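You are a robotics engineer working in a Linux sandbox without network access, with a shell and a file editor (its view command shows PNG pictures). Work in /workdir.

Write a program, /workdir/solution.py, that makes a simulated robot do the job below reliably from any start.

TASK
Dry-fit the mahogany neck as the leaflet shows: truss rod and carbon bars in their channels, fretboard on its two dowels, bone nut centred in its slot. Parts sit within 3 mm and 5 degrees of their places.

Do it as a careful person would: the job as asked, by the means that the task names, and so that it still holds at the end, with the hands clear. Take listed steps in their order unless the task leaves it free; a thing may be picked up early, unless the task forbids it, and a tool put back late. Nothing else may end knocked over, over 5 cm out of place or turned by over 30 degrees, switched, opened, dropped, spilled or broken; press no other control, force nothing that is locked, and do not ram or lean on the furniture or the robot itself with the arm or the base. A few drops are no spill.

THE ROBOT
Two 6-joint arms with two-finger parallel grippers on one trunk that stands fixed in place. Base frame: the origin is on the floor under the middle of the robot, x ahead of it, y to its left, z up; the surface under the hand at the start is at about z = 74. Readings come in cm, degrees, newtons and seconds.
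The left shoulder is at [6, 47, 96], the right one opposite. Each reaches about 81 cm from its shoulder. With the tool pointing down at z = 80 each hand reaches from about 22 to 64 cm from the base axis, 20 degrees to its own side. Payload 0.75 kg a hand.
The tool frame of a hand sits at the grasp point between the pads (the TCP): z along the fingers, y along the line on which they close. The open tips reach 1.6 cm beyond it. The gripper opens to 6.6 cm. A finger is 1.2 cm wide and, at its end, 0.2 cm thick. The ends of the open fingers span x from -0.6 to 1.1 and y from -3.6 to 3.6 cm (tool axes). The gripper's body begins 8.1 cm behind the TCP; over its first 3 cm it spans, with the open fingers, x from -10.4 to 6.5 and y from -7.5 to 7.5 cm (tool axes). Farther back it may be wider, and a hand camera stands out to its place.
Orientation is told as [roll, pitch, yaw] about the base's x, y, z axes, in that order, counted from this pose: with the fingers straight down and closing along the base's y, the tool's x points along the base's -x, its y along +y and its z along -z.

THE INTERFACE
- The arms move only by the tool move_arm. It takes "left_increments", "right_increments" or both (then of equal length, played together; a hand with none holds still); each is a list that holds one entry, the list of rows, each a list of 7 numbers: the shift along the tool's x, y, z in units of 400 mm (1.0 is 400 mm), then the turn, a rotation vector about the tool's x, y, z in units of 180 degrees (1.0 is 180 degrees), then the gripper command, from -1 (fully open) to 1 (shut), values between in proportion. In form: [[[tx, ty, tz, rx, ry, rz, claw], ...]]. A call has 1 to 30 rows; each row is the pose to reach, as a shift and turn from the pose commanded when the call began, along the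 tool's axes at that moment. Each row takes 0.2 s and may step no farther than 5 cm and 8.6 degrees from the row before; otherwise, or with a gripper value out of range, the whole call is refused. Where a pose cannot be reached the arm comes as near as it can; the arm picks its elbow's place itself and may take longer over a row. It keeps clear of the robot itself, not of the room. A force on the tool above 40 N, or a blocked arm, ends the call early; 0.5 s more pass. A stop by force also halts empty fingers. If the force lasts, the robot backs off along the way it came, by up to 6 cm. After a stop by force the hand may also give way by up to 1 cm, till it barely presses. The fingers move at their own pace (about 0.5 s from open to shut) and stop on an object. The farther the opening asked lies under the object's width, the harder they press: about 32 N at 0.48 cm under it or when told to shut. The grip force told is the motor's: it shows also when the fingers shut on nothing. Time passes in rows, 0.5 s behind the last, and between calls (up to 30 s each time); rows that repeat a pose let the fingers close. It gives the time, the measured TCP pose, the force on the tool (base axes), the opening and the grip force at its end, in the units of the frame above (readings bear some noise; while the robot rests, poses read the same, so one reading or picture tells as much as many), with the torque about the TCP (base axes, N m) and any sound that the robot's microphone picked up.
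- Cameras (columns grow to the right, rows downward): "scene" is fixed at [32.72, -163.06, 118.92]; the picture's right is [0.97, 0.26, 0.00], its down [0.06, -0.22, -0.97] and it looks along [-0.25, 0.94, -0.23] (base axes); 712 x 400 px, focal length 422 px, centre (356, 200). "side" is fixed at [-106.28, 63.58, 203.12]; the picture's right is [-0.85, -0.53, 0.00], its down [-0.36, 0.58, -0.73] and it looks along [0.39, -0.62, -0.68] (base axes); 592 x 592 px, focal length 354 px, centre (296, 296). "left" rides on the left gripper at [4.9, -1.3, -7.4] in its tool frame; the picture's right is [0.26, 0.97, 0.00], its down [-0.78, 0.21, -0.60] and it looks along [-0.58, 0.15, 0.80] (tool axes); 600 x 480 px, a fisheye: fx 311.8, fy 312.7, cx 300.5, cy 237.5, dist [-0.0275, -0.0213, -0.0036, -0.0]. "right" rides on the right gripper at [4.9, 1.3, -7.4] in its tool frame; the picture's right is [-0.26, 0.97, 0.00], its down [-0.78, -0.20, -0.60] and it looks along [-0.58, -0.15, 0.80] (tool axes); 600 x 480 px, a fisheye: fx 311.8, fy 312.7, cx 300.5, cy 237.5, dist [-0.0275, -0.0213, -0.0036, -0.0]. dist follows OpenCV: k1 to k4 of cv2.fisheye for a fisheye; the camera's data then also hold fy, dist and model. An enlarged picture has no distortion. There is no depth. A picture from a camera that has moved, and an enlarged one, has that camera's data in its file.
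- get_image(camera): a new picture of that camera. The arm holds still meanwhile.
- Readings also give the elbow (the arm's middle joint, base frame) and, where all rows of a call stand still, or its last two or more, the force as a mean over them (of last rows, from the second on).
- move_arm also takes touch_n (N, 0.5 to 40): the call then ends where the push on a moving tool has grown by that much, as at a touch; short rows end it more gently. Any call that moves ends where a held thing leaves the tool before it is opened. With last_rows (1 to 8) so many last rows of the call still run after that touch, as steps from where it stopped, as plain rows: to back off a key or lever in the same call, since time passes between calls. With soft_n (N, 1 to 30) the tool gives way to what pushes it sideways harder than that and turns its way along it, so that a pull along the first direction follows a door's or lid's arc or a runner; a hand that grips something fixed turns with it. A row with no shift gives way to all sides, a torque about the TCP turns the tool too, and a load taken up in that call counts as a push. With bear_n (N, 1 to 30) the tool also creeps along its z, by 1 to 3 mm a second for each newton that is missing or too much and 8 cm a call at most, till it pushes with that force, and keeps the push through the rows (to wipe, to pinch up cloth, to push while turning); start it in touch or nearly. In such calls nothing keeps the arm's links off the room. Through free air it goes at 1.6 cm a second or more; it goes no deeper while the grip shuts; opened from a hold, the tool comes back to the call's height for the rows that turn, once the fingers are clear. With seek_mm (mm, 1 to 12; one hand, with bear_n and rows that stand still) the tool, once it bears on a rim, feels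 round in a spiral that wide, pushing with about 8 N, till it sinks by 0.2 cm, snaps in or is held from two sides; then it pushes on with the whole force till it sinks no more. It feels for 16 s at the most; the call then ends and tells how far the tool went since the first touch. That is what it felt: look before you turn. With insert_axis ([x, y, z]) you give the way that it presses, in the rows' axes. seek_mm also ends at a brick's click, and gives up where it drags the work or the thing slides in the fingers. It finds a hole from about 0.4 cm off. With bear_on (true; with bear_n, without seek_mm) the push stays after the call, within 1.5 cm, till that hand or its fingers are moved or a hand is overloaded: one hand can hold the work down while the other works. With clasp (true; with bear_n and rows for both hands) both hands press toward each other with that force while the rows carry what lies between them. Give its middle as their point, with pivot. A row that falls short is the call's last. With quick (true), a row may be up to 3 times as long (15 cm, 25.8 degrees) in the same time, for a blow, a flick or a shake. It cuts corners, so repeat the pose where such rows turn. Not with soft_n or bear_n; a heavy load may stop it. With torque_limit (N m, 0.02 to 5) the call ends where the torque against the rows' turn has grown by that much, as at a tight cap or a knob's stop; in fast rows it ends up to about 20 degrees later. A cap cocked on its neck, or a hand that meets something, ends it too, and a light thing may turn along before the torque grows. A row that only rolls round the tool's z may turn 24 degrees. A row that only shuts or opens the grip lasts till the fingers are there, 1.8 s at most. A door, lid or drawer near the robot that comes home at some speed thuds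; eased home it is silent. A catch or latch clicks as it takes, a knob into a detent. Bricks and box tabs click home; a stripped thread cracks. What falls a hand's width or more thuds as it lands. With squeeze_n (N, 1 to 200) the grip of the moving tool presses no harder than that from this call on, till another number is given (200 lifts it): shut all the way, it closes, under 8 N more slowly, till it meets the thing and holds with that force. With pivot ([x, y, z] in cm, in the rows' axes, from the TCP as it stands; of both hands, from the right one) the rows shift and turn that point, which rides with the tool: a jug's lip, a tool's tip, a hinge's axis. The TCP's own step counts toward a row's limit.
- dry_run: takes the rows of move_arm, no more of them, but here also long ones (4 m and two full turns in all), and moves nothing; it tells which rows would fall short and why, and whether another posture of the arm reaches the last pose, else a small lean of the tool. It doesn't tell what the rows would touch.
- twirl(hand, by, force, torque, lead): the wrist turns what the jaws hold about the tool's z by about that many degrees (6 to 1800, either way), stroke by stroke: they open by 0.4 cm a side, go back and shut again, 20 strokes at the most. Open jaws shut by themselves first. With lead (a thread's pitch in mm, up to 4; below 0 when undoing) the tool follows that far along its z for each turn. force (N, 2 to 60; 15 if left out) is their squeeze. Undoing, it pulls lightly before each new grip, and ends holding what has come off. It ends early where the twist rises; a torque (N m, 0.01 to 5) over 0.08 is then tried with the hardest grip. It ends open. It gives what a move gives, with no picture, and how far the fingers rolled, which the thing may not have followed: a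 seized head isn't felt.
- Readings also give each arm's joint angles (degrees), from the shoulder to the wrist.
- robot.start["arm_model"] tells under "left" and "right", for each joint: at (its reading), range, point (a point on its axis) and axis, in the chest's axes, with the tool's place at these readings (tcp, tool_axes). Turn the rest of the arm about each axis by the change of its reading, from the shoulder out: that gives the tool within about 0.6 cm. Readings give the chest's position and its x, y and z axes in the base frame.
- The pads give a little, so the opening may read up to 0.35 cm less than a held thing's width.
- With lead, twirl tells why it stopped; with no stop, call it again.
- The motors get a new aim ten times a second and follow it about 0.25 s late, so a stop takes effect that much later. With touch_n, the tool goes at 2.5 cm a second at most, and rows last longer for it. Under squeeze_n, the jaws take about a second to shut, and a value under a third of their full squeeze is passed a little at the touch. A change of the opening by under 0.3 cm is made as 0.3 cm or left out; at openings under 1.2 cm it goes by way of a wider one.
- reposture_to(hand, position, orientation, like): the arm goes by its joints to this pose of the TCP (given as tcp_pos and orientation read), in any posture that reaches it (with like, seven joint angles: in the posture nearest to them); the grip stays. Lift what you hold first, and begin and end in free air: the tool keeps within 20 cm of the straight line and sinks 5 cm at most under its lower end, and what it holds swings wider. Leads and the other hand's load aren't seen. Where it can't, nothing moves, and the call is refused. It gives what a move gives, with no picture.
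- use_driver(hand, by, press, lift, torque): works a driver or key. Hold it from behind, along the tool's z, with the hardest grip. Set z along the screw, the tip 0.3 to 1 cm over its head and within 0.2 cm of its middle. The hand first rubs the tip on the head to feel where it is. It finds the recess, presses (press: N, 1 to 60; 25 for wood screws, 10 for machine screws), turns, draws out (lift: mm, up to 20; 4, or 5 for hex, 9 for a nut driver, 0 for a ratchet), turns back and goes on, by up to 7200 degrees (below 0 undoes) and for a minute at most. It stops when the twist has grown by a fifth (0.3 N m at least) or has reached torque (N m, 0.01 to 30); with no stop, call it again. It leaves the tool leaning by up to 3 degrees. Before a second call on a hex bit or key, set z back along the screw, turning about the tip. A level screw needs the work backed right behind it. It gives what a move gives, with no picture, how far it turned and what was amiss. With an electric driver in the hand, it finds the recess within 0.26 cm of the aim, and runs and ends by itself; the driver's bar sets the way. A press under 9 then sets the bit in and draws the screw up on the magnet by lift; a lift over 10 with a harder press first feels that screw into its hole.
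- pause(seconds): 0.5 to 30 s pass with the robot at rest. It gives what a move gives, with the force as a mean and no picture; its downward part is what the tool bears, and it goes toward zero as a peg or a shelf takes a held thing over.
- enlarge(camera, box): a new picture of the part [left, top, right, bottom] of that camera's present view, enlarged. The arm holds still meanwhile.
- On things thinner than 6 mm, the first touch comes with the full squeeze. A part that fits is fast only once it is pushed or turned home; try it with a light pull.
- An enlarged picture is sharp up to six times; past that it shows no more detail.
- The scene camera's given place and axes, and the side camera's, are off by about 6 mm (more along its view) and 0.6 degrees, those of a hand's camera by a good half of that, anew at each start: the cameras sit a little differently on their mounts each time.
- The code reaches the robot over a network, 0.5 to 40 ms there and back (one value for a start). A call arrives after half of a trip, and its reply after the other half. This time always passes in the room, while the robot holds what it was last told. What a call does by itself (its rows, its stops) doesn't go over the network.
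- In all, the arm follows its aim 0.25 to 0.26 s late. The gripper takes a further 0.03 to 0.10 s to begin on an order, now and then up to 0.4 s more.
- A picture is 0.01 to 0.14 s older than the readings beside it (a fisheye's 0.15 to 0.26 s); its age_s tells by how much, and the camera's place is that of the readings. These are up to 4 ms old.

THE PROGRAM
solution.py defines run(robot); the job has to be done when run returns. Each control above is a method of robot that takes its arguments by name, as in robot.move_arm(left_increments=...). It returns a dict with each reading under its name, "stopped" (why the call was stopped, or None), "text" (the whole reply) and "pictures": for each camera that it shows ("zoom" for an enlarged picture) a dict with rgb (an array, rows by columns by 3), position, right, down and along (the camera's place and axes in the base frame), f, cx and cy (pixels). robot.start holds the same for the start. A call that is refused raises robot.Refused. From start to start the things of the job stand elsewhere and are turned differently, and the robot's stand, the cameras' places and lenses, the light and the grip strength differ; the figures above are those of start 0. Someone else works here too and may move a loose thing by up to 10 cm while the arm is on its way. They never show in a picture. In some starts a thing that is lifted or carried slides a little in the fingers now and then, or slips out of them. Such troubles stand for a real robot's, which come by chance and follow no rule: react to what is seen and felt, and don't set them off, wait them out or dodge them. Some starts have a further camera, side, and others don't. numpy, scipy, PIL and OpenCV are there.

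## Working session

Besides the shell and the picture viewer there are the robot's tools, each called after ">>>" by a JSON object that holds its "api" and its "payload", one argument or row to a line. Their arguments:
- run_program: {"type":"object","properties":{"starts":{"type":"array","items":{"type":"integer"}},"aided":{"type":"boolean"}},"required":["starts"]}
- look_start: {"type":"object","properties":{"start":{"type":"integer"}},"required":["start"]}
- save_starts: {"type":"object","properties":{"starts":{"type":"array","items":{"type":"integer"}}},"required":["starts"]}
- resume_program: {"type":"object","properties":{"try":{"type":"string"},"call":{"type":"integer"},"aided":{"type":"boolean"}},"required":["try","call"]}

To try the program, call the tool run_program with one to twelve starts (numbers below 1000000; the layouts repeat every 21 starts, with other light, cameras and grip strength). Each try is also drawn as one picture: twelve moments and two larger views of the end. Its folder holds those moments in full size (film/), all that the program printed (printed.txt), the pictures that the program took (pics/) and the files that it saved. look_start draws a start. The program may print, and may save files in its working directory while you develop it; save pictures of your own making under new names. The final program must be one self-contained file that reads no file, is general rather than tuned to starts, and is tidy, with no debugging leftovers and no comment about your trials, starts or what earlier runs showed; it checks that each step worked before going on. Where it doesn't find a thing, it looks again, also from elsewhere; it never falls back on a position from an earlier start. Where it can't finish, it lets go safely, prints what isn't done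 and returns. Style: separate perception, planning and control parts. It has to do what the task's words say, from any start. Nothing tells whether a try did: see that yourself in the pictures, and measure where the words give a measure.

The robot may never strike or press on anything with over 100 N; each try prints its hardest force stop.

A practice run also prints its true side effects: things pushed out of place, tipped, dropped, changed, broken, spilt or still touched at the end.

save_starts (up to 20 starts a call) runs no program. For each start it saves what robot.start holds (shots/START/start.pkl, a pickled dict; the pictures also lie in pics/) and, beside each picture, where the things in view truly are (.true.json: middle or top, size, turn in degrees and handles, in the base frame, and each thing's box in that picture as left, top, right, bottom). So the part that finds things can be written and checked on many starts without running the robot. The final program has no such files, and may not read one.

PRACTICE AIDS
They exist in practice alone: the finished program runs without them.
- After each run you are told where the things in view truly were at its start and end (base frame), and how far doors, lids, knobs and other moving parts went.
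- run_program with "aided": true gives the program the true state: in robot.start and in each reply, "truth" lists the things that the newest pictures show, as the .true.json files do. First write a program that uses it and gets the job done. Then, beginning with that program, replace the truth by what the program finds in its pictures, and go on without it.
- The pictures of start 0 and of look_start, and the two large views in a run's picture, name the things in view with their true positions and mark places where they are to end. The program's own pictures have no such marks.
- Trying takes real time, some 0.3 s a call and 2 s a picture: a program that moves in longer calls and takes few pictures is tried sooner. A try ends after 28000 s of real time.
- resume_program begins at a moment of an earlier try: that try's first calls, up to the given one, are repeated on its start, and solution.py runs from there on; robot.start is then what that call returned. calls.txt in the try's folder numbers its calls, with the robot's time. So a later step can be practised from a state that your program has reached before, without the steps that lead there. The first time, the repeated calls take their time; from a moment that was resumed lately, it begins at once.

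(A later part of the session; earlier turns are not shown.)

```bash
cd /workdir; cat src/00_head.py src/25_parts.py src/50_planning.py
```

```text
"""Dry-fits a guitar neck: truss rod, two carbon bars, two dowels, fretboard and nut.

The parts of this file, in order: geometry, models, perception, calibration, planning, control, job.
Lengths are in cm and angles in radians. Poses are 4 x 4 matrices. Unless said otherwise they are in
the neck frame: origin on the bench under the middle of the neck, y from heel to head, z up.
"""
import itertools
from contextlib import suppress
from dataclasses import dataclass, field
from functools import cached_property

import cv2
import numpy as np
from scipy.linalg import block_diag
from scipy.ndimage import gaussian_filter1d, map_coordinates, maximum_filter, uniform_filter1d
from scipy.spatial import ConvexHull
from scipy.spatial.transform import Rotation
from scipy.stats import siegelslopes


class Trouble(Exception):
    """A step that did not work out."""
# ======================================================================================================
# The parts: where each belongs, how it can lie, and how it can be gripped
# ======================================================================================================
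POINTING_DOWN = np.array([[0, 1, 0], [1, 0, 0], [0, 0, -1.0]])
GRASP = np.dtype([("tool", float, (4, 4)), ("width", float), ("cost", float)])


def signed(*values):
    return (0, *values, *np.negative(values))


def pinches(shape, headings, depth, pitches, offsets=(0,), rolls=(0,), corner=1.0, cost=0.0, lever=1.0):
    """Grasps from above, in the part's frame.

    The pads close along x turned by the heading. A point of the tips' edge, from their middle (corner 0)
    to their lower corner (1), lies so deep under the part's top and so far along y from its centre.
    """
    table = np.array(list(itertools.product(headings, pitches, rolls, offsets)), float)
    heading, pitch, roll = table[:, :3].T * DEG
    rotation = turn(heading, Z) @ POINTING_DOWN @ turn(roll, X) @ turn(pitch, Y)
    centres, solid = table[:, 3:] * Y, shape.solids[0]
    slopes = rotation[..., 1] * (1, 1, 0) @ solid.planes[:, :3].T
    width = 2 * (-solid.heights(centres) / np.maximum(slopes, 1e-6)).min(axis=1)
    edge = TIP - np.outer(np.clip(rotation[:, 2, 0] * 4, -1, 1), X) * corner * np.ptp(TIP_X) / 2
    height = shape.size[2] / 2 - depth - width / 2 * abs(np.sin(roll))
    grasps = np.zeros(len(table), GRASP)
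    grasps["tool"] = pose(centres + np.outer(height, Z) - dot(rotation, edge[:, None]), rotation)
    grasps["width"] = width
    grasps["cost"] = cost + pitch ** 2 + (roll / 0.14) ** 2 + (table[:, 3] / lever) ** 2
    return grasps[grasps["width"] < FULL_OPENING - 0.35]


@dataclass(eq=False)
class Kind:
    """A kind of part.

    It sinks by `seat` into its goal, and gets in if its marks are within their slack. It is offered leaning by
    `lean` degrees and short of its stop by `backoff`. It is rocked `across` its groove, or in circles if it has none.
    It is pushed with up to `firmness` newtons, and counts as seated within its tolerance. If a transfer costs more
    than its ease, it is better moved to another place first; its rough grasps are good only for that.
    """
    name: str
    shape: Shape
    goals: list
    seat: float
    marks: list
    slack: list
    grasps: np.ndarray
    symmetries: np.ndarray
    yaws: np.ndarray
    tilts: np.ndarray
    lean: float = 0.0
    backoff: float = 0.0
    across: tuple = (1, 0, 0)
    firmness: float = 16.0
    tolerance: float = 0.3
    ease: float = 4.0
    rough_grasps: tuple = ()

    @property
    def long(self):
        return bool(self.shape.size.max() > 10)

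    @property
    def doubt(self):
        """How far off a guess of its pose may be."""
        return spread(0.3, 1.0 if self.long else 5.0)

    @property
    def looseness(self):
        """How far off a guess of its pose in the fingers may be, in the tool's axes."""
        return spread((0.3, 0.08, 0.3), (2, 4, 2)) if self.long else spread((0.15, 0.04, 0.15), (1, 10, 1))

    @property
    def slips(self):
        """Twists in the tool frame by which it may have slid between the pads, the smallest first."""
        steps = (signed(0.7, 1.4), signed(1.5, 3, 5, 8)) if self.long else (signed(0.5), signed(12, 25, 40))
        twists = [np.array([along, 0, 0, 0, pitch * DEG, 0]) for along, pitch in itertools.product(*steps)]
        return sorted(twists, key=lambda twist: abs(twist[0]) + abs(twist[4]) * self.shape.size.max() / 2)[1:]


def part_kinds():
    """The parts in the leaflet's order."""
    pitches, alone, slight = signed(10, 20, 30, 38, 45, 50), pose()[None], np.arange(-4, 4.1, 0.5)
    rod = Kind("truss rod", ROD, [pose((0, ROD_CHANNEL_END - 21.4, NECK_TOP - 0.45))], 0.9,
               [(0, -18.4, -0.45), (0, 21.4, -0.45)], [(0.025, 0.08, 0.08), (0.1, 0.1, 0.25)],
               pinches(ROD, (0, 180), 0.48, pitches, signed(1, 2, 3), signed(4, 8), lever=2.5),
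               alone, np.arange(360), slight, lean=2.5, backoff=0.4, tolerance=0.25)
    bar = Kind("carbon bar", BAR, [pose((x, np.mean(BAR_CHANNEL_Y), NECK_TOP - 0.3)) for x in (BAR_CHANNEL_X, -BAR_CHANNEL_X)],
               0.6, [(0, -18, -0.3), (0, 18, -0.3)], [(0.025, 0.08, 0.08), (0.1, 0.1, 0.25)],
               pinches(BAR, (0, 180), 0.34, pitches, signed(2, 4, 6, 8, 10), signed(4, 8), lever=8),
               alone, np.arange(-90, 90), slight, lean=2.5, backoff=0.3)
    rolled = pose(rotation=np.concatenate([turn(np.arange(0, 360, 10) * DEG, Z) @ end for end in (UPRIGHT, UPSIDE_DOWN)]))
    dowel = Kind("dowel", DOWEL, [pose((*hole, NECK_TOP - 0.3)) for hole in DOWEL_HOLES], 1.2,
                 [(0, 0, -0.9), (0, 0, 0.9)], [(0.03, 0.03, 0.12), (0.07, 0.07, 0.12)],
                 np.concatenate([pinches(DOWEL, [0], 0.6, signed(10, 20, 30, 38, 45, 50, 55), corner=0.5),
                                 pinches(DOWEL, [0], 0.35, (-50, -45, -40, 40, 45, 50), corner=-0.4, cost=1.5)]),
                 rolled, np.arange(0, 180, 20), np.zeros(1), across=(0, 0, 0), firmness=32)
    board = Kind("fretboard", BOARD, [pose((0, BOARD_Y, NECK_TOP + 0.3))], 0.6,
                 [*((x, y - BOARD_Y, -0.3) for x, y in DOWEL_HOLES), (-2.5, 0, -0.3)],
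                 [(0.03, 0.03, 0.08), (0.08, 0.08, 0.25), (0.2, 0.2, 0.15)],
                 pinches(BOARD, (0, 180), 0.5, pitches, signed(1, 2, 3), signed(3, 5), lever=2.5),
                 alone, np.arange(360), np.zeros(1), lean=1.3, across=(0, 0, 0), ease=2.5,
                 rough_grasps=[pinches(BOARD, (0, 180), min(1.3, 1.7 - 6 * np.sin(roll * DEG)), signed(10, 20, 30),
                                       signed(4, 7, 10, 17) if roll < 9 else signed(3, 6, 9), (roll, -roll), lever=12)
                               for roll in (1, 4, 6, 8, 10, 11.5, 13)])
    turned = pose(rotation=np.array([UPRIGHT, HALF_TURN, UPSIDE_DOWN, HALF_TURN @ UPSIDE_DOWN]))
    nut = Kind("nut", NUT, [pose((0, np.mean(NUT_SLOT), NECK_TOP + 0.3), turn(np.pi / 2, Z))], 0.3,
               [(0, -2.15, -0.6), (0, 2.15, -0.6), (0, 0, 0.6)], [(0.08, 0.035, 0.08)] * 2 + [(0.15, 0.06, 0.1)],
               np.concatenate([pinches(NUT, [0], 0.4, (*pitches, 54, -54), signed(0.8, 1.5), signed(4, 8, 12), lever=2),
                               pinches(NUT, [90], 0.35, pitches, corner=0.6, cost=1.5),
                               pinches(NUT, [90], 0.5, (-45, 45), corner=-0.4, cost=2.5)]),
               turned, np.arange(0, 180, 5), np.arange(-40, 41, 5), across=(0, 1, 0), firmness=4, tolerance=0.2)
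    return rod, bar, dowel, board, nut


KINDS = ROD_KIND, BAR_KIND, DOWEL_KIND, BOARD_KIND, NUT_KIND = part_kinds()


@dataclass(eq=False)
class Part:
    """One part, with its pose as far as known, and its goal once it is seated.

    While it is held: its pose in the tool frame, its width between the pads, and where it was taken from.
    Its trials count how often it was found in its seat after a setback.
    """
    kind: Kind
    place: np.ndarray = None
    goal: np.ndarray = None
    hold: np.ndarray = None
    width: float = None
    home: np.ndarray = None
    trials: int = 0

    @property
    def shape(self):
        return self.kind.shape

    def nearest(self, goal):
        """Of the poses that are equivalent to a goal, the one that is most like its own."""
        goals = goal @ self.kind.symmetries
        return goals[norm(twist_between(self.place, goals, origin(goal))[:, 3:]).argmin()]

    def engages(self, goal):
        """Tells whether it is partly in its seat, and so should be pressed rather than taken out.

        A dowel is never taken out again: when it sticks, the neck comes up with it.
        """
        offsets = carry(self.place, self.kind.marks) - carry(goal, self.kind.marks)
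        sunk = offsets[:, 2].min() < self.kind.seat - 0.12 and abs(offsets[:, :2]).max() < 0.45
        return sunk and (self.trials == 0 or self.kind is DOWEL_KIND)
# ======================================================================================================
# Planning: postures, clearances, routes, viewpoints and grasps
# ======================================================================================================
FINGER_POINTS = np.vstack([FINGER[0].wires(0.3), FINGER[1].wires(1.2)])
PALM_POINTS = np.vstack([solid.wires(2.0) for solid in (*PALM, LENS_HOUSING)])


def strain(q):
    """How awkward postures are: about 0 if easy, infinite if out of range or near a singularity."""
    q = q / DEG
    margins = np.stack([100 - abs(q[..., 0]), 68.2 - q[..., 1], q[..., 1] + 40, q[..., 2] - 24, 155 - q[..., 2],
                        120 - abs(q[..., 3]), q[..., 4] - 16, 118 - q[..., 4], 165 - abs(q[..., 5])], axis=-1)
    return np.where(margins.min(axis=-1) > 0, np.exp(-np.maximum(margins, 0) / 6).sum(axis=-1), np.inf)


def gripper_solids(tool, opening):
    return [solid.at(tool) for solid in (*finger_solids(opening), *PALM, LENS_HOUSING)]


def finger_points(opening):
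    return np.vstack([carry(place, FINGER_POINTS) for place in finger_places(opening)])


def arm_balls(linkage, q):
    """Balls that enclose an arm: centres in the base frame, and radii."""
    tool, joints, _ = linkage.chain(q)
    links = [joints[..., a, :] * (1 - t) + joints[..., a + 1, :] * t for a in (1, 2) for t in (0.25, 0.5, 0.75, 1)]
    hand = carry(tool, [(0, 0, -15), (0, 4.5, -9.5), (0, -4.5, -9.5), (-7.5, 0, -12), (4, 0, -9), (0, 0, -3)])
    return np.concatenate([np.stack(links, axis=-2), hand], axis=-2), np.r_[[4.5] * 8, 5, 4.5, 4.5, 4, 3.5, 5.5]


def arm_gap(hand, q, other, other_q):
    (mine, radii), (theirs, _) = arm_balls(hand.linkage, q), arm_balls(other.linkage, other_q)
    return (norm(mine[..., None, :] - theirs) - radii[:, None] - radii).min(axis=(-1, -2))


def home_posture(hand):
    return hand.linkage.inverse(pose((26, 0.85 * hand.linkage.shoulder[1], 100), turn(np.pi, Y)))


def joint_steps(start, end):
    count = int(np.ceil(np.max(abs(end - start) / (np.array([3, 3, 4, 6, 6, 7]) * DEG)))) + 1
    return np.linspace(start, end, count + 1)[1:]


def plan_route(hand, goal, solids, other):
    """Joint readings that lead up, across and down to a tool pose, as low as is safe; None if there are none."""
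    start, joints = hand.tool, hand.calibration.joints
    body = np.vstack([finger_points(hand.opening)[::3], PALM_POINTS])
    if hand.held:
        body = np.vstack([body, carry(hand.held.hold, hand.held.shape.wires[::3])])
    slight = norm(twist_between(start, goal, origin(start))[3:]) < 50 * DEG
    for height in (0, 5.5, 7, 9, 12, 16):
        top, over = (shifted(end, Z * max(0, height - carry(end, body)[:, 2].min())) for end in (start, goal))
        if slight:
            across = joints(between(top, over, 3, 6 * DEG))
        else:
            across = joint_steps(joints(top), joints(over))
        if not np.isfinite(strain(across)).all():
            across = joint_steps(joints(top), joints(over))
        if clearance(carry(hand.calibration.tool(across), body), [BENCH, *solids]) < 1.8:
            continue
        path = np.vstack([joints(between(start, top, 1.2, DEG)), across, joints(between(over, goal, 1.2, DEG))])
        gaps = arm_gap(hand, path, other, other.q)
        if np.isfinite(strain(path[len(path) // 2:])).all() and gaps.min() > min(3.0, gaps[0] - 0.5):
            return path
    return None


def sight_information(camera, shape, place, screens):
    """What a sharp picture of this camera would tell about a shape's pose, leaving aside its apparent size."""
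    eye, edges = origin(camera), placed(shape.edges[shape.edges["spacing"] > 0.03 * min(shape.size.max(), 20)], place)
    facing = dot(edges["faces"], (edges["point"] - eye)[:, None]) < 0
    edges = edges[(facing[:, 0] != facing[:, 1]) & (unit(edges["point"] - eye) @ camera[:3, 2] > 0.75)]
    for solid in screens:
        edges = edges[~solid.hides(eye, edges["point"], -0.05)]
    sight = edges["point"] - eye
    across = np.cross(unit(sight), edges["tangent"])
    slopes = np.column_stack([across, np.cross(edges["point"] - origin(place), across), np.sign(dot(across, edges["inward"]))])
    slopes /= np.hypot(0.08, 0.004 * norm(sight))[:, None]
    full = slopes.T @ slopes
    return full[:6, :6] - np.outer(full[6, :6], full[6, :6]) / (full[6, 6] + shape.fuzz ** -2)


def viewpoints(hand, spot, solids, other, other_postures):
    """Safe tool poses that show a spot clear of the fingers: (eye, tool pose, effort) for each eye."""
    sights = np.array([turn(around * DEG, Z) @ turn(-up * DEG, Y) @ X
                       for up in (28, 40, 54, 70, 84) for around in range(0, 360, 24 if up < 60 else 60)])
    eyes = np.vstack([spot + distance * sights for distance in (20, 27, 36, 47)])
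    ahead = unit(spot - eyes)
    level = unit(np.cross(ahead, Z))
    upright = np.stack([np.cross(level, ahead), level, ahead], axis=-1)
    rotations = upright[:, None] @ turn(np.arange(8) * np.pi / 4, Z) @ turn(14 * DEG, Y)
    tools = pose(eyes[:, None] - rotations @ origin(hand.mount), rotations)
    q = hand.calibration.joints(tools, rounds=0)
    effort = 2 * strain(q) + 0.15 * norm(q - hand.q) + 0.3 * abs(q[..., 3])
    landmarks = carry(inverse(tools), [(0, y, NECK_TOP) for y in (-31, -26, -18, -8, 2, 10, 15, 22, 29)])
    shown = unit(landmarks - origin(hand.mount)) @ hand.mount[:3, 2] > 0.72
    for finger in finger_solids(FULL_OPENING):
        shown &= ~finger.hides(origin(hand.mount), landmarks, 0.2)
    effort += 0.25 * (~shown).sum(axis=-1)
    for other_q in other_postures:
        effort[arm_gap(hand, q, other, other_q) < 6] = np.inf
    body, found = np.vstack([finger_points(FULL_OPENING)[::12], PALM_POINTS[::3]]), []
    for eye, choices, efforts in zip(eyes, tools, effort):
        tool = choices[efforts.argmin()]
        points = carry(tool, body)
        if efforts.min() < 5 and points[:, 2].min() > 9 and clearance(points, solids) > 2.9:
            found.append((eye, tool, efforts.min()))
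    return found


def best_viewpoints(observer, worker, shape, place, marks, slack, solids):
    """Two rankings of tool poses, whose best together best make up for what the worker's camera cannot tell.

    The observer turns to the first of the marks, and all of them are to be found within their slack.
    """
    marks = carry(place, marks)
    screens = [solid for solid in solids if solid.distance(marks).min() < 10] + gripper_solids(worker.tool, worker.opening)
    known = 0.5 * sight_information(worker.tool @ worker.mount, shape, place, screens) + np.diag(spread(0.3, 4) ** -2)
    options = viewpoints(observer, marks[0], solids, worker, [worker.q])
    if not options:
        return []
    eyes, tools, efforts = map(np.array, zip(*options))
    gains = np.array([sight_information(tool @ observer.mount, shape, place, screens) for tool in tools])
    slopes = point_slopes(marks - origin(place)) / np.ravel(slack)[:, None]
    errors = np.einsum("ij,abji->ab", slopes.T @ slopes, np.linalg.inv(known + gains + gains[:, None]))
    efforts += norm(eyes - marks[0]) / 15
    costs = 4 * np.log(errors) + efforts + efforts[:, None] + 1.5 * dot(*np.broadcast_arrays(
        unit(eyes - marks[0]), unit(eyes - marks[0])[:, None])) ** 2
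    pair = sorted(np.unravel_index(costs.argmin(), costs.shape), key=lambda i: -norm(origin(tools[i] - observer.tool)))
    return [tools[np.argsort(costs[partner])[:5]] for partner in pair]


def open_width(width):
    return min(FULL_OPENING, width + 1.0)


def roomy_width(tool, width, solids):
    """An opening that keeps the fingers as far from a part as from what is around it."""
    wider = (min(FULL_OPENING, width + 2 * gap) for gap in (1.4, 1.1, 0.8))
    return next((opening for opening in wider if clearance(carry(tool, finger_points(opening)), solids) > (opening - width) / 3),
                open_width(width))


def way_out(tool):
    """The steepest way up along which the pads keep their distance from what lies between them."""
    return unit(Z - tool[2, 1] * tool[:3, 1])


def finger_room(tool, width, solids):
    """The fingers' least distance from the solids between gripping and letting go."""
    return clearance(carry(tool, np.vstack([finger_points(width), finger_points(open_width(width))])), [BENCH, *solids])


def crowding(tool, width, solids, least):
    """A cost for gripping or letting go at a pose; infinite if the hand has no room there."""
    room, above = finger_room(tool, width, solids), shifted(tool, 2.4 * way_out(tool))
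    if room < least or finger_room(above, width, solids) < 0.7 or clearance(carry(tool, PALM_POINTS), [BENCH, *solids]) < 1:
        return np.inf
    return 0.1 / (max(room, 0) + 0.1)


@dataclass
class Transfer:
    """A way to bring a part elsewhere: the hand, the grasp, and the part's equivalent poses that go with it."""
    cost: float = np.inf
    hand: object = None
    grasp: np.ndarray = None
    start: np.ndarray = None
    goal: np.ndarray = None


def plan_transfer(hands, kind, start, goal, solids, seat, limit=25.0):
    """The cheapest grasp that both takes a part from its start and sinks it far enough into its goal."""
    best, raised = Transfer(limit), max(seat - 0.1, 0.05) * Z
    grasps = kind.grasps if seat else np.concatenate([kind.grasps, *kind.rough_grasps])
    for hand in hands:
        ends = []
        for place, lift in ((start, 0 * Z), (goal, raised)):
            places = place @ kind.symmetries
            tools = shifted(places @ grasps["tool"][:, None], lift)
            costs = np.full(tools.shape[:2], np.inf)
            steep = tools[..., 2, 2] < -0.52
            costs[steep] = strain(hand.calibration.joints(tools[steep], rounds=1)) + (1 + tools[steep][:, 2, 2])
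            ends.append((places, tools, costs))
        bounds = grasps["cost"] + ends[0][2].min(axis=1) + ends[1][2].min(axis=1)
        for index in np.argsort(bounds)[:250]:
            if bounds[index] >= best.cost:
                break
            grasp, chosen = grasps[index], []
            total = grasp["cost"]
            for (places, tools, costs), least in zip(ends, (0.06, 0.02)):
                cheapest = np.inf, None
                for variant in np.argsort(costs[index]):
                    if total + costs[index, variant] < best.cost and costs[index, variant] < cheapest[0]:
                        cost = costs[index, variant] + crowding(tools[index, variant], grasp["width"], solids, least)
                        cheapest = min(cheapest, (cost, places[variant]), key=lambda entry: entry[0])
                total += cheapest[0]
                chosen.append(cheapest[1])
            if total < best.cost:
                best = Transfer(total, hand, grasp, *chosen)
    return best if best.hand else Transfer()


def release_height(tool, width, solids, most):
    """How far above its pose at the goal the tool has to stop, so that the fingers touch nothing."""
    heights = np.arange(0, most + 0.3, 0.03)
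    return next((height for height in heights if finger_room(shifted(tool, height * Z), width, solids) > 0.03), np.inf)


def fingertip_poses(spots, headings):
    """Tool poses with the tips' lower corner at one of the spots, and the pads closing along x turned by a heading."""
    leans = np.array([turn(heading * DEG, Z) @ POINTING_DOWN @ turn(pitch * DEG, Y)
                      for heading in headings for pitch in signed(15, 22, 30, 40, 48, 54)])
    corners = TIP - np.outer(np.sign(np.round(leans[:, 2, 0], 3)), X) * np.ptp(TIP_X) / 2
    return np.concatenate([pose(spot - dot(leans, corners[:, None]), leans) for spot in spots])


def plan_touch(hands, tools, opening, solids, room, onward):
    """The hand and the one of the tool poses that suit each other best, with room to go onward by a shift."""
    costs = np.array([strain(hand.calibration.joints(tools, rounds=1)) for hand in hands]) + 8 * (1 + tools[:, 2, 2])
    for hand, index in zip(*np.unravel_index(np.argsort(costs, axis=None)[:np.isfinite(costs).sum()], costs.shape)):
        ends = shifted(tools[index], np.outer((0, 1), onward))
        fingers, palms = carry(ends, finger_points(opening)), carry(ends, PALM_POINTS).reshape(-1, 3)
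        if min(clearance(fingers[0], solids), clearance(fingers[1], NECK.solids)) > room:
            if clearance(palms, [BENCH, *solids]) > 1:
                return hands[hand], tools[index]
    raise Trouble("no hand can reach there")


def free_travel(tool, opening, way, solids):
    """How far the fingers can go along a way before they meet one of the solids."""
    fingers = carry(tool, finger_points(opening))
    return next((step for step in np.arange(0, 2, 0.05) if clearance(fingers + step * way, solids) < 0), 0.0)


class Swing:
    """Turns about the far cross bar of the fretboard's rest, which take the near one toward a shoulder."""

    def __init__(self, rest, shoulder):
        self.way, self.along = (axis * np.sign(axis @ (shoulder - origin(rest))) for axis in rest[:3, :2].T)
        self.pivot, self.end = (origin(rest) + side * BOARD_SPAN * self.along for side in (-1, 1))

    def __call__(self, place, distance):
        return twisted(place, np.r_[0 * Z, np.cross(self.along, self.way) * distance / (2 * BOARD_SPAN)], self.pivot)

    def room(self, points, most, solids):
        """How far the near cross bar can go before one of the points comes close to a solid."""
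        clear = (clearance(carry(self(pose(), distance), points), solids) > 0.2 for distance in np.arange(0.1, most, 0.1))
        return 0.1 * len(list(itertools.takewhile(bool, clear)))


def fetching_cost(hands, kind, start, solids):
    """How hard it is to bring a part to its goal, at once or by way of a relay."""
    goal = kind.goals[0]
    direct = plan_transfer(hands, kind, start, goal, solids, kind.seat, kind.ease).cost
    return min(direct, plan_transfer(hands, kind, start, shifted(goal, 6 * Z), solids, 0).cost + 1)


def resting_places(part, rod_rest, solids):
    """Free places near the robot where a part can be put down, the likeliest first."""
    shape, places = part.shape, []
    if not part.kind.long:
        spots = sorted(itertools.product(range(-20, -7, 3), range(-28, 29, 4)), key=lambda spot: abs(spot[1] - 12))
        places = [pose((*spot, shape.size[2] / 2), turn(yaw * DEG, Z)) for spot in spots for yaw in (90, 45, 135)]
    elif rod_rest is not None:
        rotation = UPRIGHT if rod_rest[1, 1] > 0 else HALF_TURN
        height = ROD_REST.size[2] + shape.size[2] / 2
        places = [rod_rest @ pose((x, y, height), rotation) for y in signed(4) for x in signed(2.5)]
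    least = 0.1 if part.kind.long else 2.5
    return (place for place in places if clearance(carry(shifted(place, 0.15 * Z), shape.wires), solids) > least)


def easiest_pose(hand, place, solids):
    """Of the held part's equivalent poses at a place, the one that suits the hand best; None if none does."""
    part = hand.held
    places = place @ part.kind.symmetries
    tools = places @ inverse(part.hold)
    costs = strain(hand.calibration.joints(tools)) + [crowding(tool, part.width, solids, -0.3) for tool in tools]
    return places[costs.argmin()] if np.isfinite(costs.min()) else None


def wiggle(across, depth, radius=0.3):
    """Shifts that rock a part down in a way that dies out: to and fro across a groove, or else in circles."""
    shares = np.arange(1, 25) / 24
    sway = (turn(6 * np.pi * shares, Z) @ X) * (across if any(across) else 1)
    return radius * sway * np.minimum(1, np.minimum(6 * shares, 3 * (1 - shares)))[:, None] - np.outer(shares, depth * Z)


def feeling(across, attempt):
    """Where to offer a long part beside its seat, and the shifts that then take it in: down, with a wiggle or with a rub."""
    down = np.outer(np.arange(1, 5) * 0.1, -Z)
    if not any(across):
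        return 0 * Z, np.vstack([down[:3], down[2] + wiggle(across, 0.35, 0.3 + 0.06 * (attempt % 3))])
    if attempt % 3 == 0:
        return 0 * Z, np.outer(np.arange(1, 8) * 0.1, -Z)
    across, shares = np.array(across, float), np.arange(1, 13) / 12
    over = down[-1] + np.outer(shares, 0.8 * across - 0.3 * Z)
    return -0.15 * across, np.vstack([down, over, over[-1] - np.outer(shares[2::3], 0.55 * across + 0.1 * Z)])


def scatter(across, attempt):
    """Where to offer a small part beside its seat: at first right on it, then a little off in ever new directions."""
    return 0.07 * min(1, attempt / 2) * (turn(2.4 * attempt, Z) @ Y) * (across if any(across) else 1)
```

```bash
cd /workdir; cat src/60_control.py src/70_workshop.py
```

```text
# ======================================================================================================
# Control: moves a hand in spite of its soft, sticky joints, and takes its pictures
# ======================================================================================================
class Hand:
    """One arm with its gripper and camera. Each joint has some play from friction, and a stiffness in N cm."""
    PLAY = np.array([0.22, 0.75, 0.4, 0.2, 0.12, 0.25]) * DEG
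    STIFFNESS = np.array([10, 28, 23, 3, 11, 2]) * 1000.0

    def __init__(self, robot, side):
        start = robot.start
        self.robot, self.side = robot, side
        self.linkage = Linkage(start["arm_model"][side], np.array(start["chest position"]))
        self.calibration = Calibration(self.linkage, np.eye(4))
        self.read(start)
        self.command = self.linkage.forward(self.q)
        self.claw = -1.0
        self.bias = np.array([0, -0.55, 0.2, 0, -0.2, 0]) * DEG
        self.held, self.busy, self.partner, self.adrift = None, False, None, False
        self.told_mount = inverse(self.command) @ View(start["pictures"][side]).reported
        self.mount = self.told_mount

    def read(self, reply):
        """Takes the joint angles from a reply, refined by its finer reading of the pose."""
        side = self.side
        q = np.array(reply[f"{side}_joint angles"])[JOINTS] * DEG * self.linkage.signs
        turned = Rotation.from_euler("xyz", reply[f"{side}_orientation"], degrees=True).as_matrix()
        told, tool = pose(reply[f"{side}_tcp_pos"], turned @ np.diag([-1.0, 1, -1])), self.linkage.forward(q)
        weights = 1 / spread(0.008, 0.04)
        slopes = np.vstack([self.linkage.jacobian(q) * weights[:, None], np.eye(6) * weights[-1]])
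        misses = np.r_[twist_between(tool, told, origin(tool)) * weights, np.zeros(6)]
        self.q = q + np.linalg.lstsq(slopes, misses, rcond=None)[0]
        self.opening, self.squeeze = reply[f"{side}_grip_width"], reply[f"{side}_grasp_force"]

    @property
    def tool(self):
        return self.calibration.tool(self.q)

    def send(self, commands, claws=None, **limit):
        """Plays commanded poses (base frame), with rows put in where a step would be too long.

        A stop is a setback, unless a limit on the force is given.
        """
        rows, last = [], self.command
        for command, claw in zip(commands, [self.claw] * len(commands) if claws is None else claws):
            rows += [(step, claw) for step in between(last, command, 4.5, 8 * DEG)]
            last = command
        for first in range(0, len(rows), 30):
            poses, grips = zip(*rows[first:first + 30])
            steps = inverse(self.command) @ np.array(poses)
            table = np.column_stack([origin(steps) / 40, rotvec(steps[:, :3, :3]) / np.pi, grips])
            reply = self.robot.move_arm(**{f"{self.side}_increments": [table.tolist()]}, **limit)
            self.command, self.claw = poses[-1], grips[-1]
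            self.read(reply)
            self.partner.read(reply)
            halt = reply["stopped"] or next((key for key in reply if "out of reach" in key), None)
            if halt:
                self.note("halt", self, reply)
                self.command, self.adrift = self.linkage.forward(self.q), True
                if limit:
                    return
                raise Trouble(f"the {self.side} arm stopped: {halt}")

    def follow(self, path, free=True):
        """Moves through joint readings, leading each joint by its sag and its friction."""
        commands, last, heading = [], self.q, np.zeros(6)
        for q in path:
            heading = np.clip(heading + (q - last) / (0.15 * DEG), -1, 1)
            commands.append(q + self.bias + heading * self.PLAY)
            last = q
        self.send(self.linkage.forward(np.array(commands)))
        if free and self.adrift:
            self.command, self.adrift = self.linkage.forward(commands[-1] + self.q - path[-1]), False
        elif free:
            self.bias += np.clip(path[-1] - self.q, -DEG, DEG) * 0.7

    def glide(self, goal, step=1.5, pivot=None, free=True):
        """Moves the tool in a straight line."""
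        self.follow(self.calibration.joints(between(self.tool, goal, step, 4 * DEG, pivot)), free)

    def rise(self, height, up=Z):
        """Draws the tool back in a straight line, slowly at first, as far as the arm can follow."""
        steps = np.minimum(np.cumsum(np.minimum(0.15 * 2.0 ** np.arange(16), 1.5)), height)
        path = self.calibration.joints(shifted(self.tool, np.outer(np.unique(steps), up)))
        self.follow(path, free=False)

    def nudge(self, shifts, **limit):
        """Plays plain shifts from the present command; unlike turns, they leave the wrist's joints at rest."""
        self.send(shifted(self.command, np.array(shifts) @ self.calibration.mounting()[:3, :3]), **limit)

    def slide(self, shift):
        """Nudges the tool on till it has truly moved by a small shift."""
        goal, way = origin(self.tool) + shift, unit(shift)
        for _ in range(6):
            rest = (goal - origin(self.tool)) @ way
            if rest < 0.06:
                return
            self.nudge(np.outer((0.5, 1), min(rest, 0.25) * way))

    def push(self, depth, force):
        """Goes straight down, by no more than the depth, till it pushes with the force."""
        self.nudge(np.outer(np.linspace(0, depth, 26)[1:], -Z), touch_n=force)

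    def sink(self, spot, depth, across, sway, most, gate=0.0):
        """Wiggles a spot of the tool down from free air by a depth, and returns how far it got.

        While it sticks, the push grows up to the most, but only once it has sunk past the gate. Soft joints would turn
        a plain shift into a slanting push, so each one is led by as much as it gives under a straight one.
        """
        axes, linkage = self.calibration.mounting()[:3, :3], self.linkage
        lever = (spot - origin(self.tool)) @ axes
        give = linkage.jacobian(self.q).T @ np.r_[-Z, np.cross(lever, -Z)] / self.STIFFNESS
        local, aim, force = point(inverse(self.tool), spot), self.command, 0.0
        self.nudge(np.outer(np.arange(1, 6) * 0.1, -Z))
        sunk = spot[2] - point(self.tool, local)[2]
        while sunk < depth - 0.1 and force <= (most if sunk > gate else 3):
            loaded = linkage.forward(linkage.inverse(shifted(aim, -sunk * Z)) + force * give)
            self.send(shifted(loaded, wiggle(across, min(0.3, depth - sunk + 0.05), sway) @ axes), touch_n=40)
            before, sunk = sunk, spot[2] - point(self.tool, local)[2]
            self.note("sank", force, point(self.tool, local) - spot)
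            force += (sunk < before + 0.06) * (3 + 0.3 * force)
        self.send([shifted(aim, -sunk * Z)] * 2)
        return sunk

    def settle(self, marks, targets, slack, up=Z, tries=36, first=1):
        """Lands again and again in the same way, correcting its aim ever less, till points of the tool meet their targets."""
        back = self.calibration.mounting()[:3, :3].T
        aside = back.T @ np.cross(Z, unit(origin(self.command) - self.linkage.shoulder))
        path = np.array([rise * up - off * aside for rise, off in
                         ((1.2, 0.1), (2.4, 0.6), (2.4, 0.6), (1.6, 0.3), (0.8, 0), (0.4, 0), (0.2, 0), (0, 0))])
        for attempt in range(tries):
            tool = self.tool
            misses = (targets - carry(tool, marks)) / slack
            self.note("land", attempt, misses * slack)
            if attempt >= first and abs(misses).max() < 1 + 0.07 * attempt:
                return
            slopes = point_slopes(carry(tool, marks) - origin(tool)) / np.ravel(slack)[:, None]
            damping = np.diag(spread(1.0, 0.25) ** -2)
            twist = np.linalg.solve(slopes.T @ slopes + damping, slopes.T @ misses.ravel())
            twist *= 1 if attempt < 2 or abs(misses * slack).max() > 0.7 else max(0.3, 1 / attempt)
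            aim = twisted(self.command, (twist.reshape(2, 3) @ back.T).ravel(), origin(self.command))
            self.send(shifted(aim, path @ back.T))
        raise Trouble(f"the {self.side} hand does not come to its place")

    def note(self, *what):
        pass

    def rest(self):
        self.send([self.command] * 2)

    def grip(self, opening):
        claw = float(np.clip(1 - 2 * opening / FULL_OPENING, -1, 1))
        if claw != self.claw:
            self.send([self.command] * 4, [claw] * 4)

    def picture(self, box=None):
        """A view, placed by the calibration; with a box, an enlarged one."""
        reply = self.robot.enlarge(camera=self.side, box=box) if box else self.robot.get_image(camera=self.side)
        view = View(reply["pictures"]["zoom" if box else self.side])
        view.q = self.q = self.linkage.inverse(view.reported @ inverse(self.told_mount))
        view.fingers = [solid.at(inverse(self.mount)) for solid in finger_solids(self.opening)]
        view.place = self.calibration.tool(view.q) @ self.mount
        return view

    def zoom(self, wide, spot, radius):
        """Enlarges the part of the wide view that shows so many cm around a spot."""
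        half = float(np.clip(radius * wide.focal / norm(spot - wide.eye), 50, 150))
        centre = np.clip(wide.pixels(spot), half, (wide.width - half, wide.height - half))
        return self.picture([*map(float, centre - half), *map(float, centre + half)])
# ======================================================================================================
# The workshop: both hands, what is known of the bench, and how that knowledge is got
# ======================================================================================================
class Workshop:
    """The two hands and what is known of the things on the bench."""
    SURVEY = (((0, 24), (0, 0)), ((-17, 27), (-11, 6)), ((-16, 8), (-12, -4)), ((-13, 18), (10, 0)),
              ((-10, -4), (0, -3)), ((9, 4), (-2, -4)), ((10, 26), (0, 8)), ((10, 16), (-14, 0)))

    def __init__(self, robot):
        self.hands = [Hand(robot, "right"), Hand(robot, "left")]
        self.hands[0].partner, self.hands[1].partner = self.hands[::-1]
        self.parts = [Part(kind) for kind in KINDS for _ in kind.goals]
        self.leaflet = leaflet_solid(np.array([(15, -35, 0), (15, 35, 0)]))
        self.stands = {}
        self.surveys = 0

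    def solids(self, *without):
        """All known bodies on the bench, but for the given parts, stands or the neck."""
        things = [(shape, place) for shape, place in ((NECK, pose()), *self.stands.items()) if shape not in without]
        things += [(part.shape, part.place) for part in self.parts if part.place is not None and part not in without]
        deck = DECK.at(self.hands[0].calibration.mounting())
        return [self.leaflet, deck, *HARDWARE_TRAY, *(solid for shape, place in things for solid in shape.solids_at(place))]

    def screens(self, kind, part=None):
        """All that may hide a part. A long one that lies flush in its channel still shows its upper edges."""
        return self.solids(NECK, part) + [solid.grown(-0.13 * kind.long) for solid in NECK.solids]

    def park(self, hand):
        """Takes an empty hand up and back to its own side."""
        home, route = home_posture(hand), None
        if hand.calibration.tools and norm(hand.q - home) > 5 * DEG:
            hand.rise(max(0.1, 9 - origin(hand.tool)[2]))
            route = plan_route(hand, hand.calibration.tool(home), self.solids(), hand.partner)
        hand.follow(joint_steps(hand.q, home) if route is None else route)
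        hand.grip(FULL_OPENING)

    def go(self, hand, *goals):
        """Moves a hand to the first of the tool poses that it can get to; if need be, free hands make way first."""
        for idle in (None, *(free for free in (hand.partner, hand) if not free.busy)):
            if idle:
                self.park(idle)
            routes = (plan_route(hand, goal, self.solids(hand.held), hand.partner) for goal in goals)
            route = next((route for route in routes if route is not None), None)
            if route is not None:
                return hand.follow(route)
        self.note("noway", hand, goals)
        raise Trouble(f"there is no way for the {hand.side} hand")

    def look(self, hand, spots=()):
        """Takes a wide picture and enlargements of (spot, radius), and finds the hand's true pose from the neck.

        The last fit leaves out the jig's cross edges, since the neck has some play along it.
        """
        other = hand.partner
        arm = gripper_solids(other.tool, other.opening)
        wide = hand.picture()
        wide.screens = arm
        views = [wide] + [hand.zoom(wide, np.array(spot, float), radius) for spot, radius in spots
                          if wide.shows(spot + np.array([0 * Z, X, -X, Y, -Y]) * radius / 3, 25).sum() > 1]
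        for view in views:
            view.screens = [solid.grown(0.06) for solid in self.solids(NECK)] + arm
            view.fingers += [finger.at(inverse(view.place) @ other.tool) for finger in finger_solids(other.opening)]
        tool, doubt = hand.calibration.tool(wide.q), hand.calibration.doubt(wide.q)
        error = np.sqrt(np.trace(doubt[:3, :3]) + np.trace(doubt[3:, 3:]) * wide.eye[2] ** 2)
        fit = fit_shape(views, NECK, pose(), 4 * doubt, narrowing(0.3), origin(tool))
        if error > 0.45 or fit.quality < 0.6:
            guess = search_neck(wide, pose(), 2 + min(2 * error, 4), np.arange(-4, 4.1, 1), (-3, 0, 3), 0.15)
            second = fit_shape(views, NECK, guess, 4 * doubt + np.diag(spread(0.5, 1) ** 2), narrowing(0.5), origin(tool))
            fit = max(fit, second, key=lambda fit: fit.quality)
        self.note("look", hand, views, fit, error)
        correction = pose()
        if fit.quality > 0.55 and fit.count > 120:
            fit = fit_shape(views, BARE_NECK, fit.place, spread(0.15, 0.3), narrowing(0.15), origin(tool))
            correction, doubt = inverse(fit.place), np.linalg.inv(fit.information / 12 + np.linalg.inv(doubt))
            hand.calibration.learn(wide.q, correction @ tool, np.linalg.inv(fit.information + np.diag(spread(3, 6) ** -2)))
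        for view in views:
            view.place, view.doubt, view.screens = correction @ view.place, repivoted(doubt, -origin(tool)), arm
        return views

    def note(self, *what):
        pass

    def calibrate_camera(self, hand):
        """Finds the camera's true place on the hand from the fingertips in its picture."""
        wide = hand.picture()
        tips = [hand.zoom(wide, point(hand.tool, (0.3, y, 1.0)), 1.7) for y in (-3.3, 3.3)]
        for view in tips:
            view.place, view.fingers = pose(), []
        shape = Shape([], fingertip_edges(hand.opening), fuzz=0.001)
        for shift in sorted(itertools.product(signed(1), signed(1), signed(0.7, 1.4, 2.1)), key=norm):
            guess = shifted(inverse(hand.told_mount), np.multiply(shift, (0.45, 0.45, 1)))
            fit = fit_shape(tips, shape, guess, spread((0.4, 0.4, 0.8), 0.4), narrowing(0.6), 0 * Z)
            if fit.support > 0.85:
                hand.mount = inverse(fit.place)
                self.note("mount", twist_between(hand.told_mount, hand.mount, origin(hand.mount)), shift, fit.support)
                return True
        return False

    def sight_neck(self, hand, guesses, shift, closely):
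        """Starts the hand's calibration afresh from a search for the neck; returns the fit."""
        wide, fits = hand.picture(), []
        fitted = [solid.grown(0.1) for part in self.parts if part.goal is not None for solid in part.shape.solids_at(part.goal)]
        shape = Shape(NECK.solids + fitted, NECK.edges, fuzz=NECK.fuzz)
        for guess in guesses:
            guess = search_neck(wide, guess, shift, np.arange(-15, 15.1, 1.5), (-3, 0, 3), 0.3)
            guess = search_neck(wide, guess, 3, np.arange(-2, 2.1, 0.5), (-2, -1, 0, 1, 2), 0.15)
            fits.append(fit_shape([wide], shape, guess, spread(1.5, 3), narrowing(0.6), wide.eye))
            if fits[-1].quality > 0.75:
                break
        fit = max(fits, key=lambda fit: fit.support + fit.quality)
        if closely:
            spots = [point(fit.place, (0, y, NECK_TOP)) for y in ((13, 26) if self.end_of(hand) > 0 else (-29, -22))]
            views = [wide] + [hand.zoom(wide, spot, 7) for spot in spots]
            fit = fit_shape(views, shape, fit.place, spread(1.5, 3), narrowing(0.6), wide.eye)
        self.note("first", hand, [wide], fit)
        if fit.support > 0.55 and fit.count > 100:
            neck = inverse(hand.calibration.mounting()) @ fit.place
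            seen = inverse(fit.place) @ hand.calibration.tool(wide.q)
            level = pose((*origin(neck)[:2], 74), turn(np.arctan2(neck[1, 0], neck[0, 0]), Z))
            hand.calibration = Calibration(hand.linkage, inverse(level))
            hand.calibration.learn(wide.q, seen, np.diag(spread(0.2, 0.4) ** 2))
        return fit

    def find_neck(self, hand):
        """Ties the hand's camera to its fingertips, and the arm to the neck."""
        side = np.sign(hand.linkage.shoulder[1])
        for x, y, lean in ((40, 16, 14), (44, 24, 20), (36, 8, 6), (40, 32, 12), (46, 12, 22), (30, 20, 0)):
            hand.calibration = Calibration(hand.linkage, pose())
            tool = pose((x, side * y - 8, 98), turn(np.pi - lean * DEG, Y))
            hand.follow(joint_steps(hand.q, hand.linkage.inverse(tool)))
            hand.rest()
            if not self.calibrate_camera(hand):
                continue
            self.sight_neck(hand, [pose((53, -10, 74), turn(heading, Z)) for heading in (0, np.pi)], 24, False)
            if not hand.calibration.tools:
                continue
            self.view_from(hand, self.landmark(hand), 28 * Z)
            fit = self.sight_neck(hand, [pose()], 12, True)
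            if fit.quality > 0.65 and fit.cross_count > 25:
                return
        hand.calibration = Calibration(hand.linkage, pose())
        raise Trouble("the neck was not found")

    def knows_neck(self, hand):
        """Tells whether the neck is where the hand's calibration has it."""
        if not hand.calibration.tools:
            return False
        self.view_from(hand, self.landmark(hand), 28 * Z)
        wide = hand.picture()
        wide.screens = [solid.grown(0.06) for solid in self.solids(NECK)]
        fit = fit_shape([wide], NECK, pose(), spread(0.4, 0.6), narrowing(0.5), wide.eye)
        self.note("first", hand, [wide], fit)
        return fit.quality > 0.6 and norm(point(fit.place, self.landmark(hand)) - self.landmark(hand)) < 0.4

    def landmark(self, hand):
        return np.array([-2, 21 * self.end_of(hand) - 3, NECK_TOP])

    def end_of(self, hand):
        """+1 for the hand at the neck's head, -1 for the one at its heel."""
        return np.sign(hand.linkage.shoulder[1] * hand.calibration.base[1, 1])

    def nearer_hand(self, spot):
        return min(self.hands, key=lambda hand: norm(point(hand.calibration.mounting(), hand.linkage.shoulder) - spot))

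    def view_from(self, hand, spot, offset):
        """Brings the hand's camera near to a place beside a spot, and turns it to the spot."""
        other = hand.partner
        options = viewpoints(hand, spot, self.solids(), other, [other.q])
        options.sort(key=lambda option: option[2] + norm(option[0] - spot - offset) / 3)
        hand.grip(FULL_OPENING)
        self.go(hand, *(tool for _, tool, _ in options[:5]))
        hand.rest()

    def survey(self):
        """Pictures of the whole bench, each place from several sides, and from other sides at each call."""
        views, swing = [], turn(self.surveys * 100 * DEG, Z)
        self.surveys += 1
        for hand in self.hands:
            self.park(hand.partner)
            if not self.knows_neck(hand):
                self.find_neck(hand)
            mirror = (1, self.end_of(hand), 1)
            for place, offset in self.SURVEY:
                spot = np.array([*place, 0.0]) * mirror
                self.view_from(hand, spot, swing @ (*offset, 27) * mirror)
                views += self.look(hand, [(spot + 6 * Y, 11), (spot - 6 * Y, 11)])
        return views

    def take_stock(self):
        """Finds the stands and every part that is not seated."""
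        views = self.survey()
        loose = [part for part in self.parts if part.goal is None]
        for view in views:
            view.screens = NECK.solids[:3]
        chart = Chart(views)
        self.leaflet = chart.leaflet() or self.leaflet
        chart.erase(self.leaflet)
        for shape, yaws in ((BLOCK, np.arange(0, 90, 3)), (ROD_REST, np.arange(-90, 90, 2))):
            for score, place in chart.search(shape, yaws, [0], 4, [])[:1]:
                lift = place[2, 3] + shape.corners[:, 2].min()
                if score > 0.55 and lift < 0.35:
                    place = shifted(place, -lift * Z)
                    self.stands[shape] = fit_shape(near_views(views, shape, place), shape, place,
                                                   spread((0.5, 0.5, 0.01), (0.01, 0.01, 3)), narrowing(0.6)).place
        earlier = {part: part.place for part in loose}
        for part in loose:
            part.place = None
        for kind in (BOARD_KIND, ROD_KIND, BAR_KIND, NUT_KIND, DOWEL_KIND):
            if kind is NUT_KIND:
                sticks = [carry(part.place, np.outer((-0.5, 0.5), part.shape.size * Y)) for part in self.parts
                          if part.kind in (ROD_KIND, BAR_KIND) and part.place is not None]
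                for view in views:
                    view.screens = NECK.solids[:3]
                chart = Chart(views, sticks)
                chart.erase(self.leaflet)
            for part in (part for part in loose if part.kind is kind):
                part.place = self.identify(kind, chart, views, earlier[part])
                self.note("found", part)
                if kind is BOARD_KIND and BOARD_REST not in self.stands and part.place is not None:
                    self.stands[BOARD_REST] = pose(origin(part.place) * (1, 1, 0), levelled(part.place))

    def identify(self, kind, chart, views, earlier):
        """The pose of one more part of a kind, or None."""
        for view in views:
            view.screens = self.screens(kind)
        for goal in kind.goals if kind is BAR_KIND else ():
            if clearance(origin(goal), self.solids(NECK)) > 0.1 and lies_flush(views, goal, 0.6):
                return goal
        solids = self.solids() + [underpinned(part.shape.solids_at(part.place)[0]) for part in self.parts
                                  if kind is DOWEL_KIND and part.kind is BOARD_KIND and part.place is not None]
        found = chart.search(kind.shape, kind.yaws, kind.tilts, 20 if kind.long else 40, solids)
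        guesses = [place for score, place in found[:4 if kind.long else 10] if score > 0.15]
        guesses += [place @ pose(slide * Y) for place in guesses[:kind.long] for slide in (-1.2, -0.6, 0.6, 1.2)]
        if earlier is not None:
            guesses += [earlier, *(goal for goal in kind.goals if norm(origin(goal) - origin(earlier)) < 2.5)]
        candidates = []
        for guess in guesses:
            fit = fit_shape(near_views(views, kind.shape, guess), kind.shape, guess, kind.doubt, narrowing(0.4))
            others = self.solids(NECK)
            if clearance(origin(fit.place), others) > 0.1 and clearance(carry(fit.place, kind.shape.wires), others) > -0.38:
                candidates.append((fit.quality * min(1, fit.count / 30) + chart.score(kind.shape, fit.place), fit))
        for merit, fit in sorted(candidates, key=lambda entry: -entry[0])[:3]:
            self.note("candidate", kind, merit, fit)
            if not kind.long and merit > 0.5:
                fit = self.inspect(kind, fit.place)
            if fit.quality > 0.6 and merit > (0.9 if kind.long else 0.5):
                return fit.place
        return None

    def inspect(self, kind, place):
        """Fits a small part to close pictures from two sides."""
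        hand = self.nearer_hand(origin(place))
        self.park(hand.partner)
        views = []
        for offset in ((-14, 0, 20), (0, 16 * self.end_of(hand), 19)):
            self.view_from(hand, origin(place), np.array(offset))
            views += self.look(hand, [(origin(place), 4)])
        for view in views:
            view.screens = self.solids()
        fit = fit_shape(views, kind.shape, place, 2 * kind.doubt, narrowing(0.7))
        self.note("inspect", hand, views, fit, kind)
        return fit if fit.count > 30 else Fit(place, fit.information)

    def side_views(self, part, place):
        """Low views across both ends of a long part."""
        views = []
        for hand in self.hands:
            hand.busy = False
        for spot in carry(place, np.outer((-0.35, 0.35), part.shape.size * Y)):
            hand = self.nearer_hand(spot)
            way = (point(hand.calibration.mounting(), hand.linkage.shoulder) - spot) * X
            self.view_from(hand, spot, 18 * unit(way) + 12 * Z)
            views += self.look(hand, [(spot, 5)])
        for view in views:
            view.screens = view.screens + self.screens(part.kind, part)
        self.note("side", views, place)
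        return views

    def pictures_of(self, worker, part, marks, slack, to_grip):
        """Fresh views of a part, the other hand's from two sides and the worker's own.

        For a part that is to be gripped, they are placed by the worker's hand rather than by the neck.
        """
        kind, observer, looks = part.kind, worker.partner, []
        spots = [(spot, 3.5) for spot in carry(part.place, marks[:2 if kind.long else 1])]
        observer.grip(FULL_OPENING)
        for tools in best_viewpoints(observer, worker, kind.shape, part.place, marks, slack, self.solids(part)):
            with suppress(Trouble):
                self.go(observer, *tools)
                observer.rest()
                looks += [(worker.q, view) for view in self.look(observer, spots)]
        views = self.look(worker, spots + [(point(worker.tool, TIP), 3.5)] * kind.long)
        for then, view in looks:
            if worker.held is part:
                view.place = worker.tool @ inverse(worker.calibration.tool(then)) @ view.place
            view.doubt = view.doubt + to_grip * views[0].doubt
        for view in views if to_grip else ():
            view.place, view.doubt = worker.calibration.tool(view.q) @ worker.mount, np.zeros((6, 6))
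        views += [view for _, view in looks]
        for view in views:
            view.screens = view.screens + self.screens(kind, part)
        return views

    def measure(self, worker, part, marks, slack, doubt, pivot, others=(), to_grip=False):
        """Fits a part to fresh pictures: where it is thought to be, at the other poses, and where it may have slid to."""
        kind, held = part.kind, worker.held is part
        views = self.pictures_of(worker, part, marks, slack, to_grip)
        if held:
            part.place = worker.tool @ part.hold
        fit = max((fit_shape(views, kind.shape, place, doubt, narrowing(0.5), pivot) for place in (part.place, *others)),
                  key=lambda fit: fit.merit)
        needed = fit.merit + 0.25 * abs(fit.merit) + 5
        for twist in kind.slips if held and fit.quality < 0.7 else ():
            slid = fit_shape(views, kind.shape, worker.tool @ twisted(part.hold, twist, TIP), doubt, narrowing(0.5), pivot)
            if slid.merit > max(needed, fit.merit):
                fit = slid
            if fit.quality > 0.85:
                break
        self.note("measure", worker, views, fit, part)
        if fit.quality < 0.5 or fit.count < 15:
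            raise Trouble(f"the {kind.name} is not where it should be")
        part.place = fit.place
        if held:
            part.hold = inverse(worker.tool) @ part.place
```

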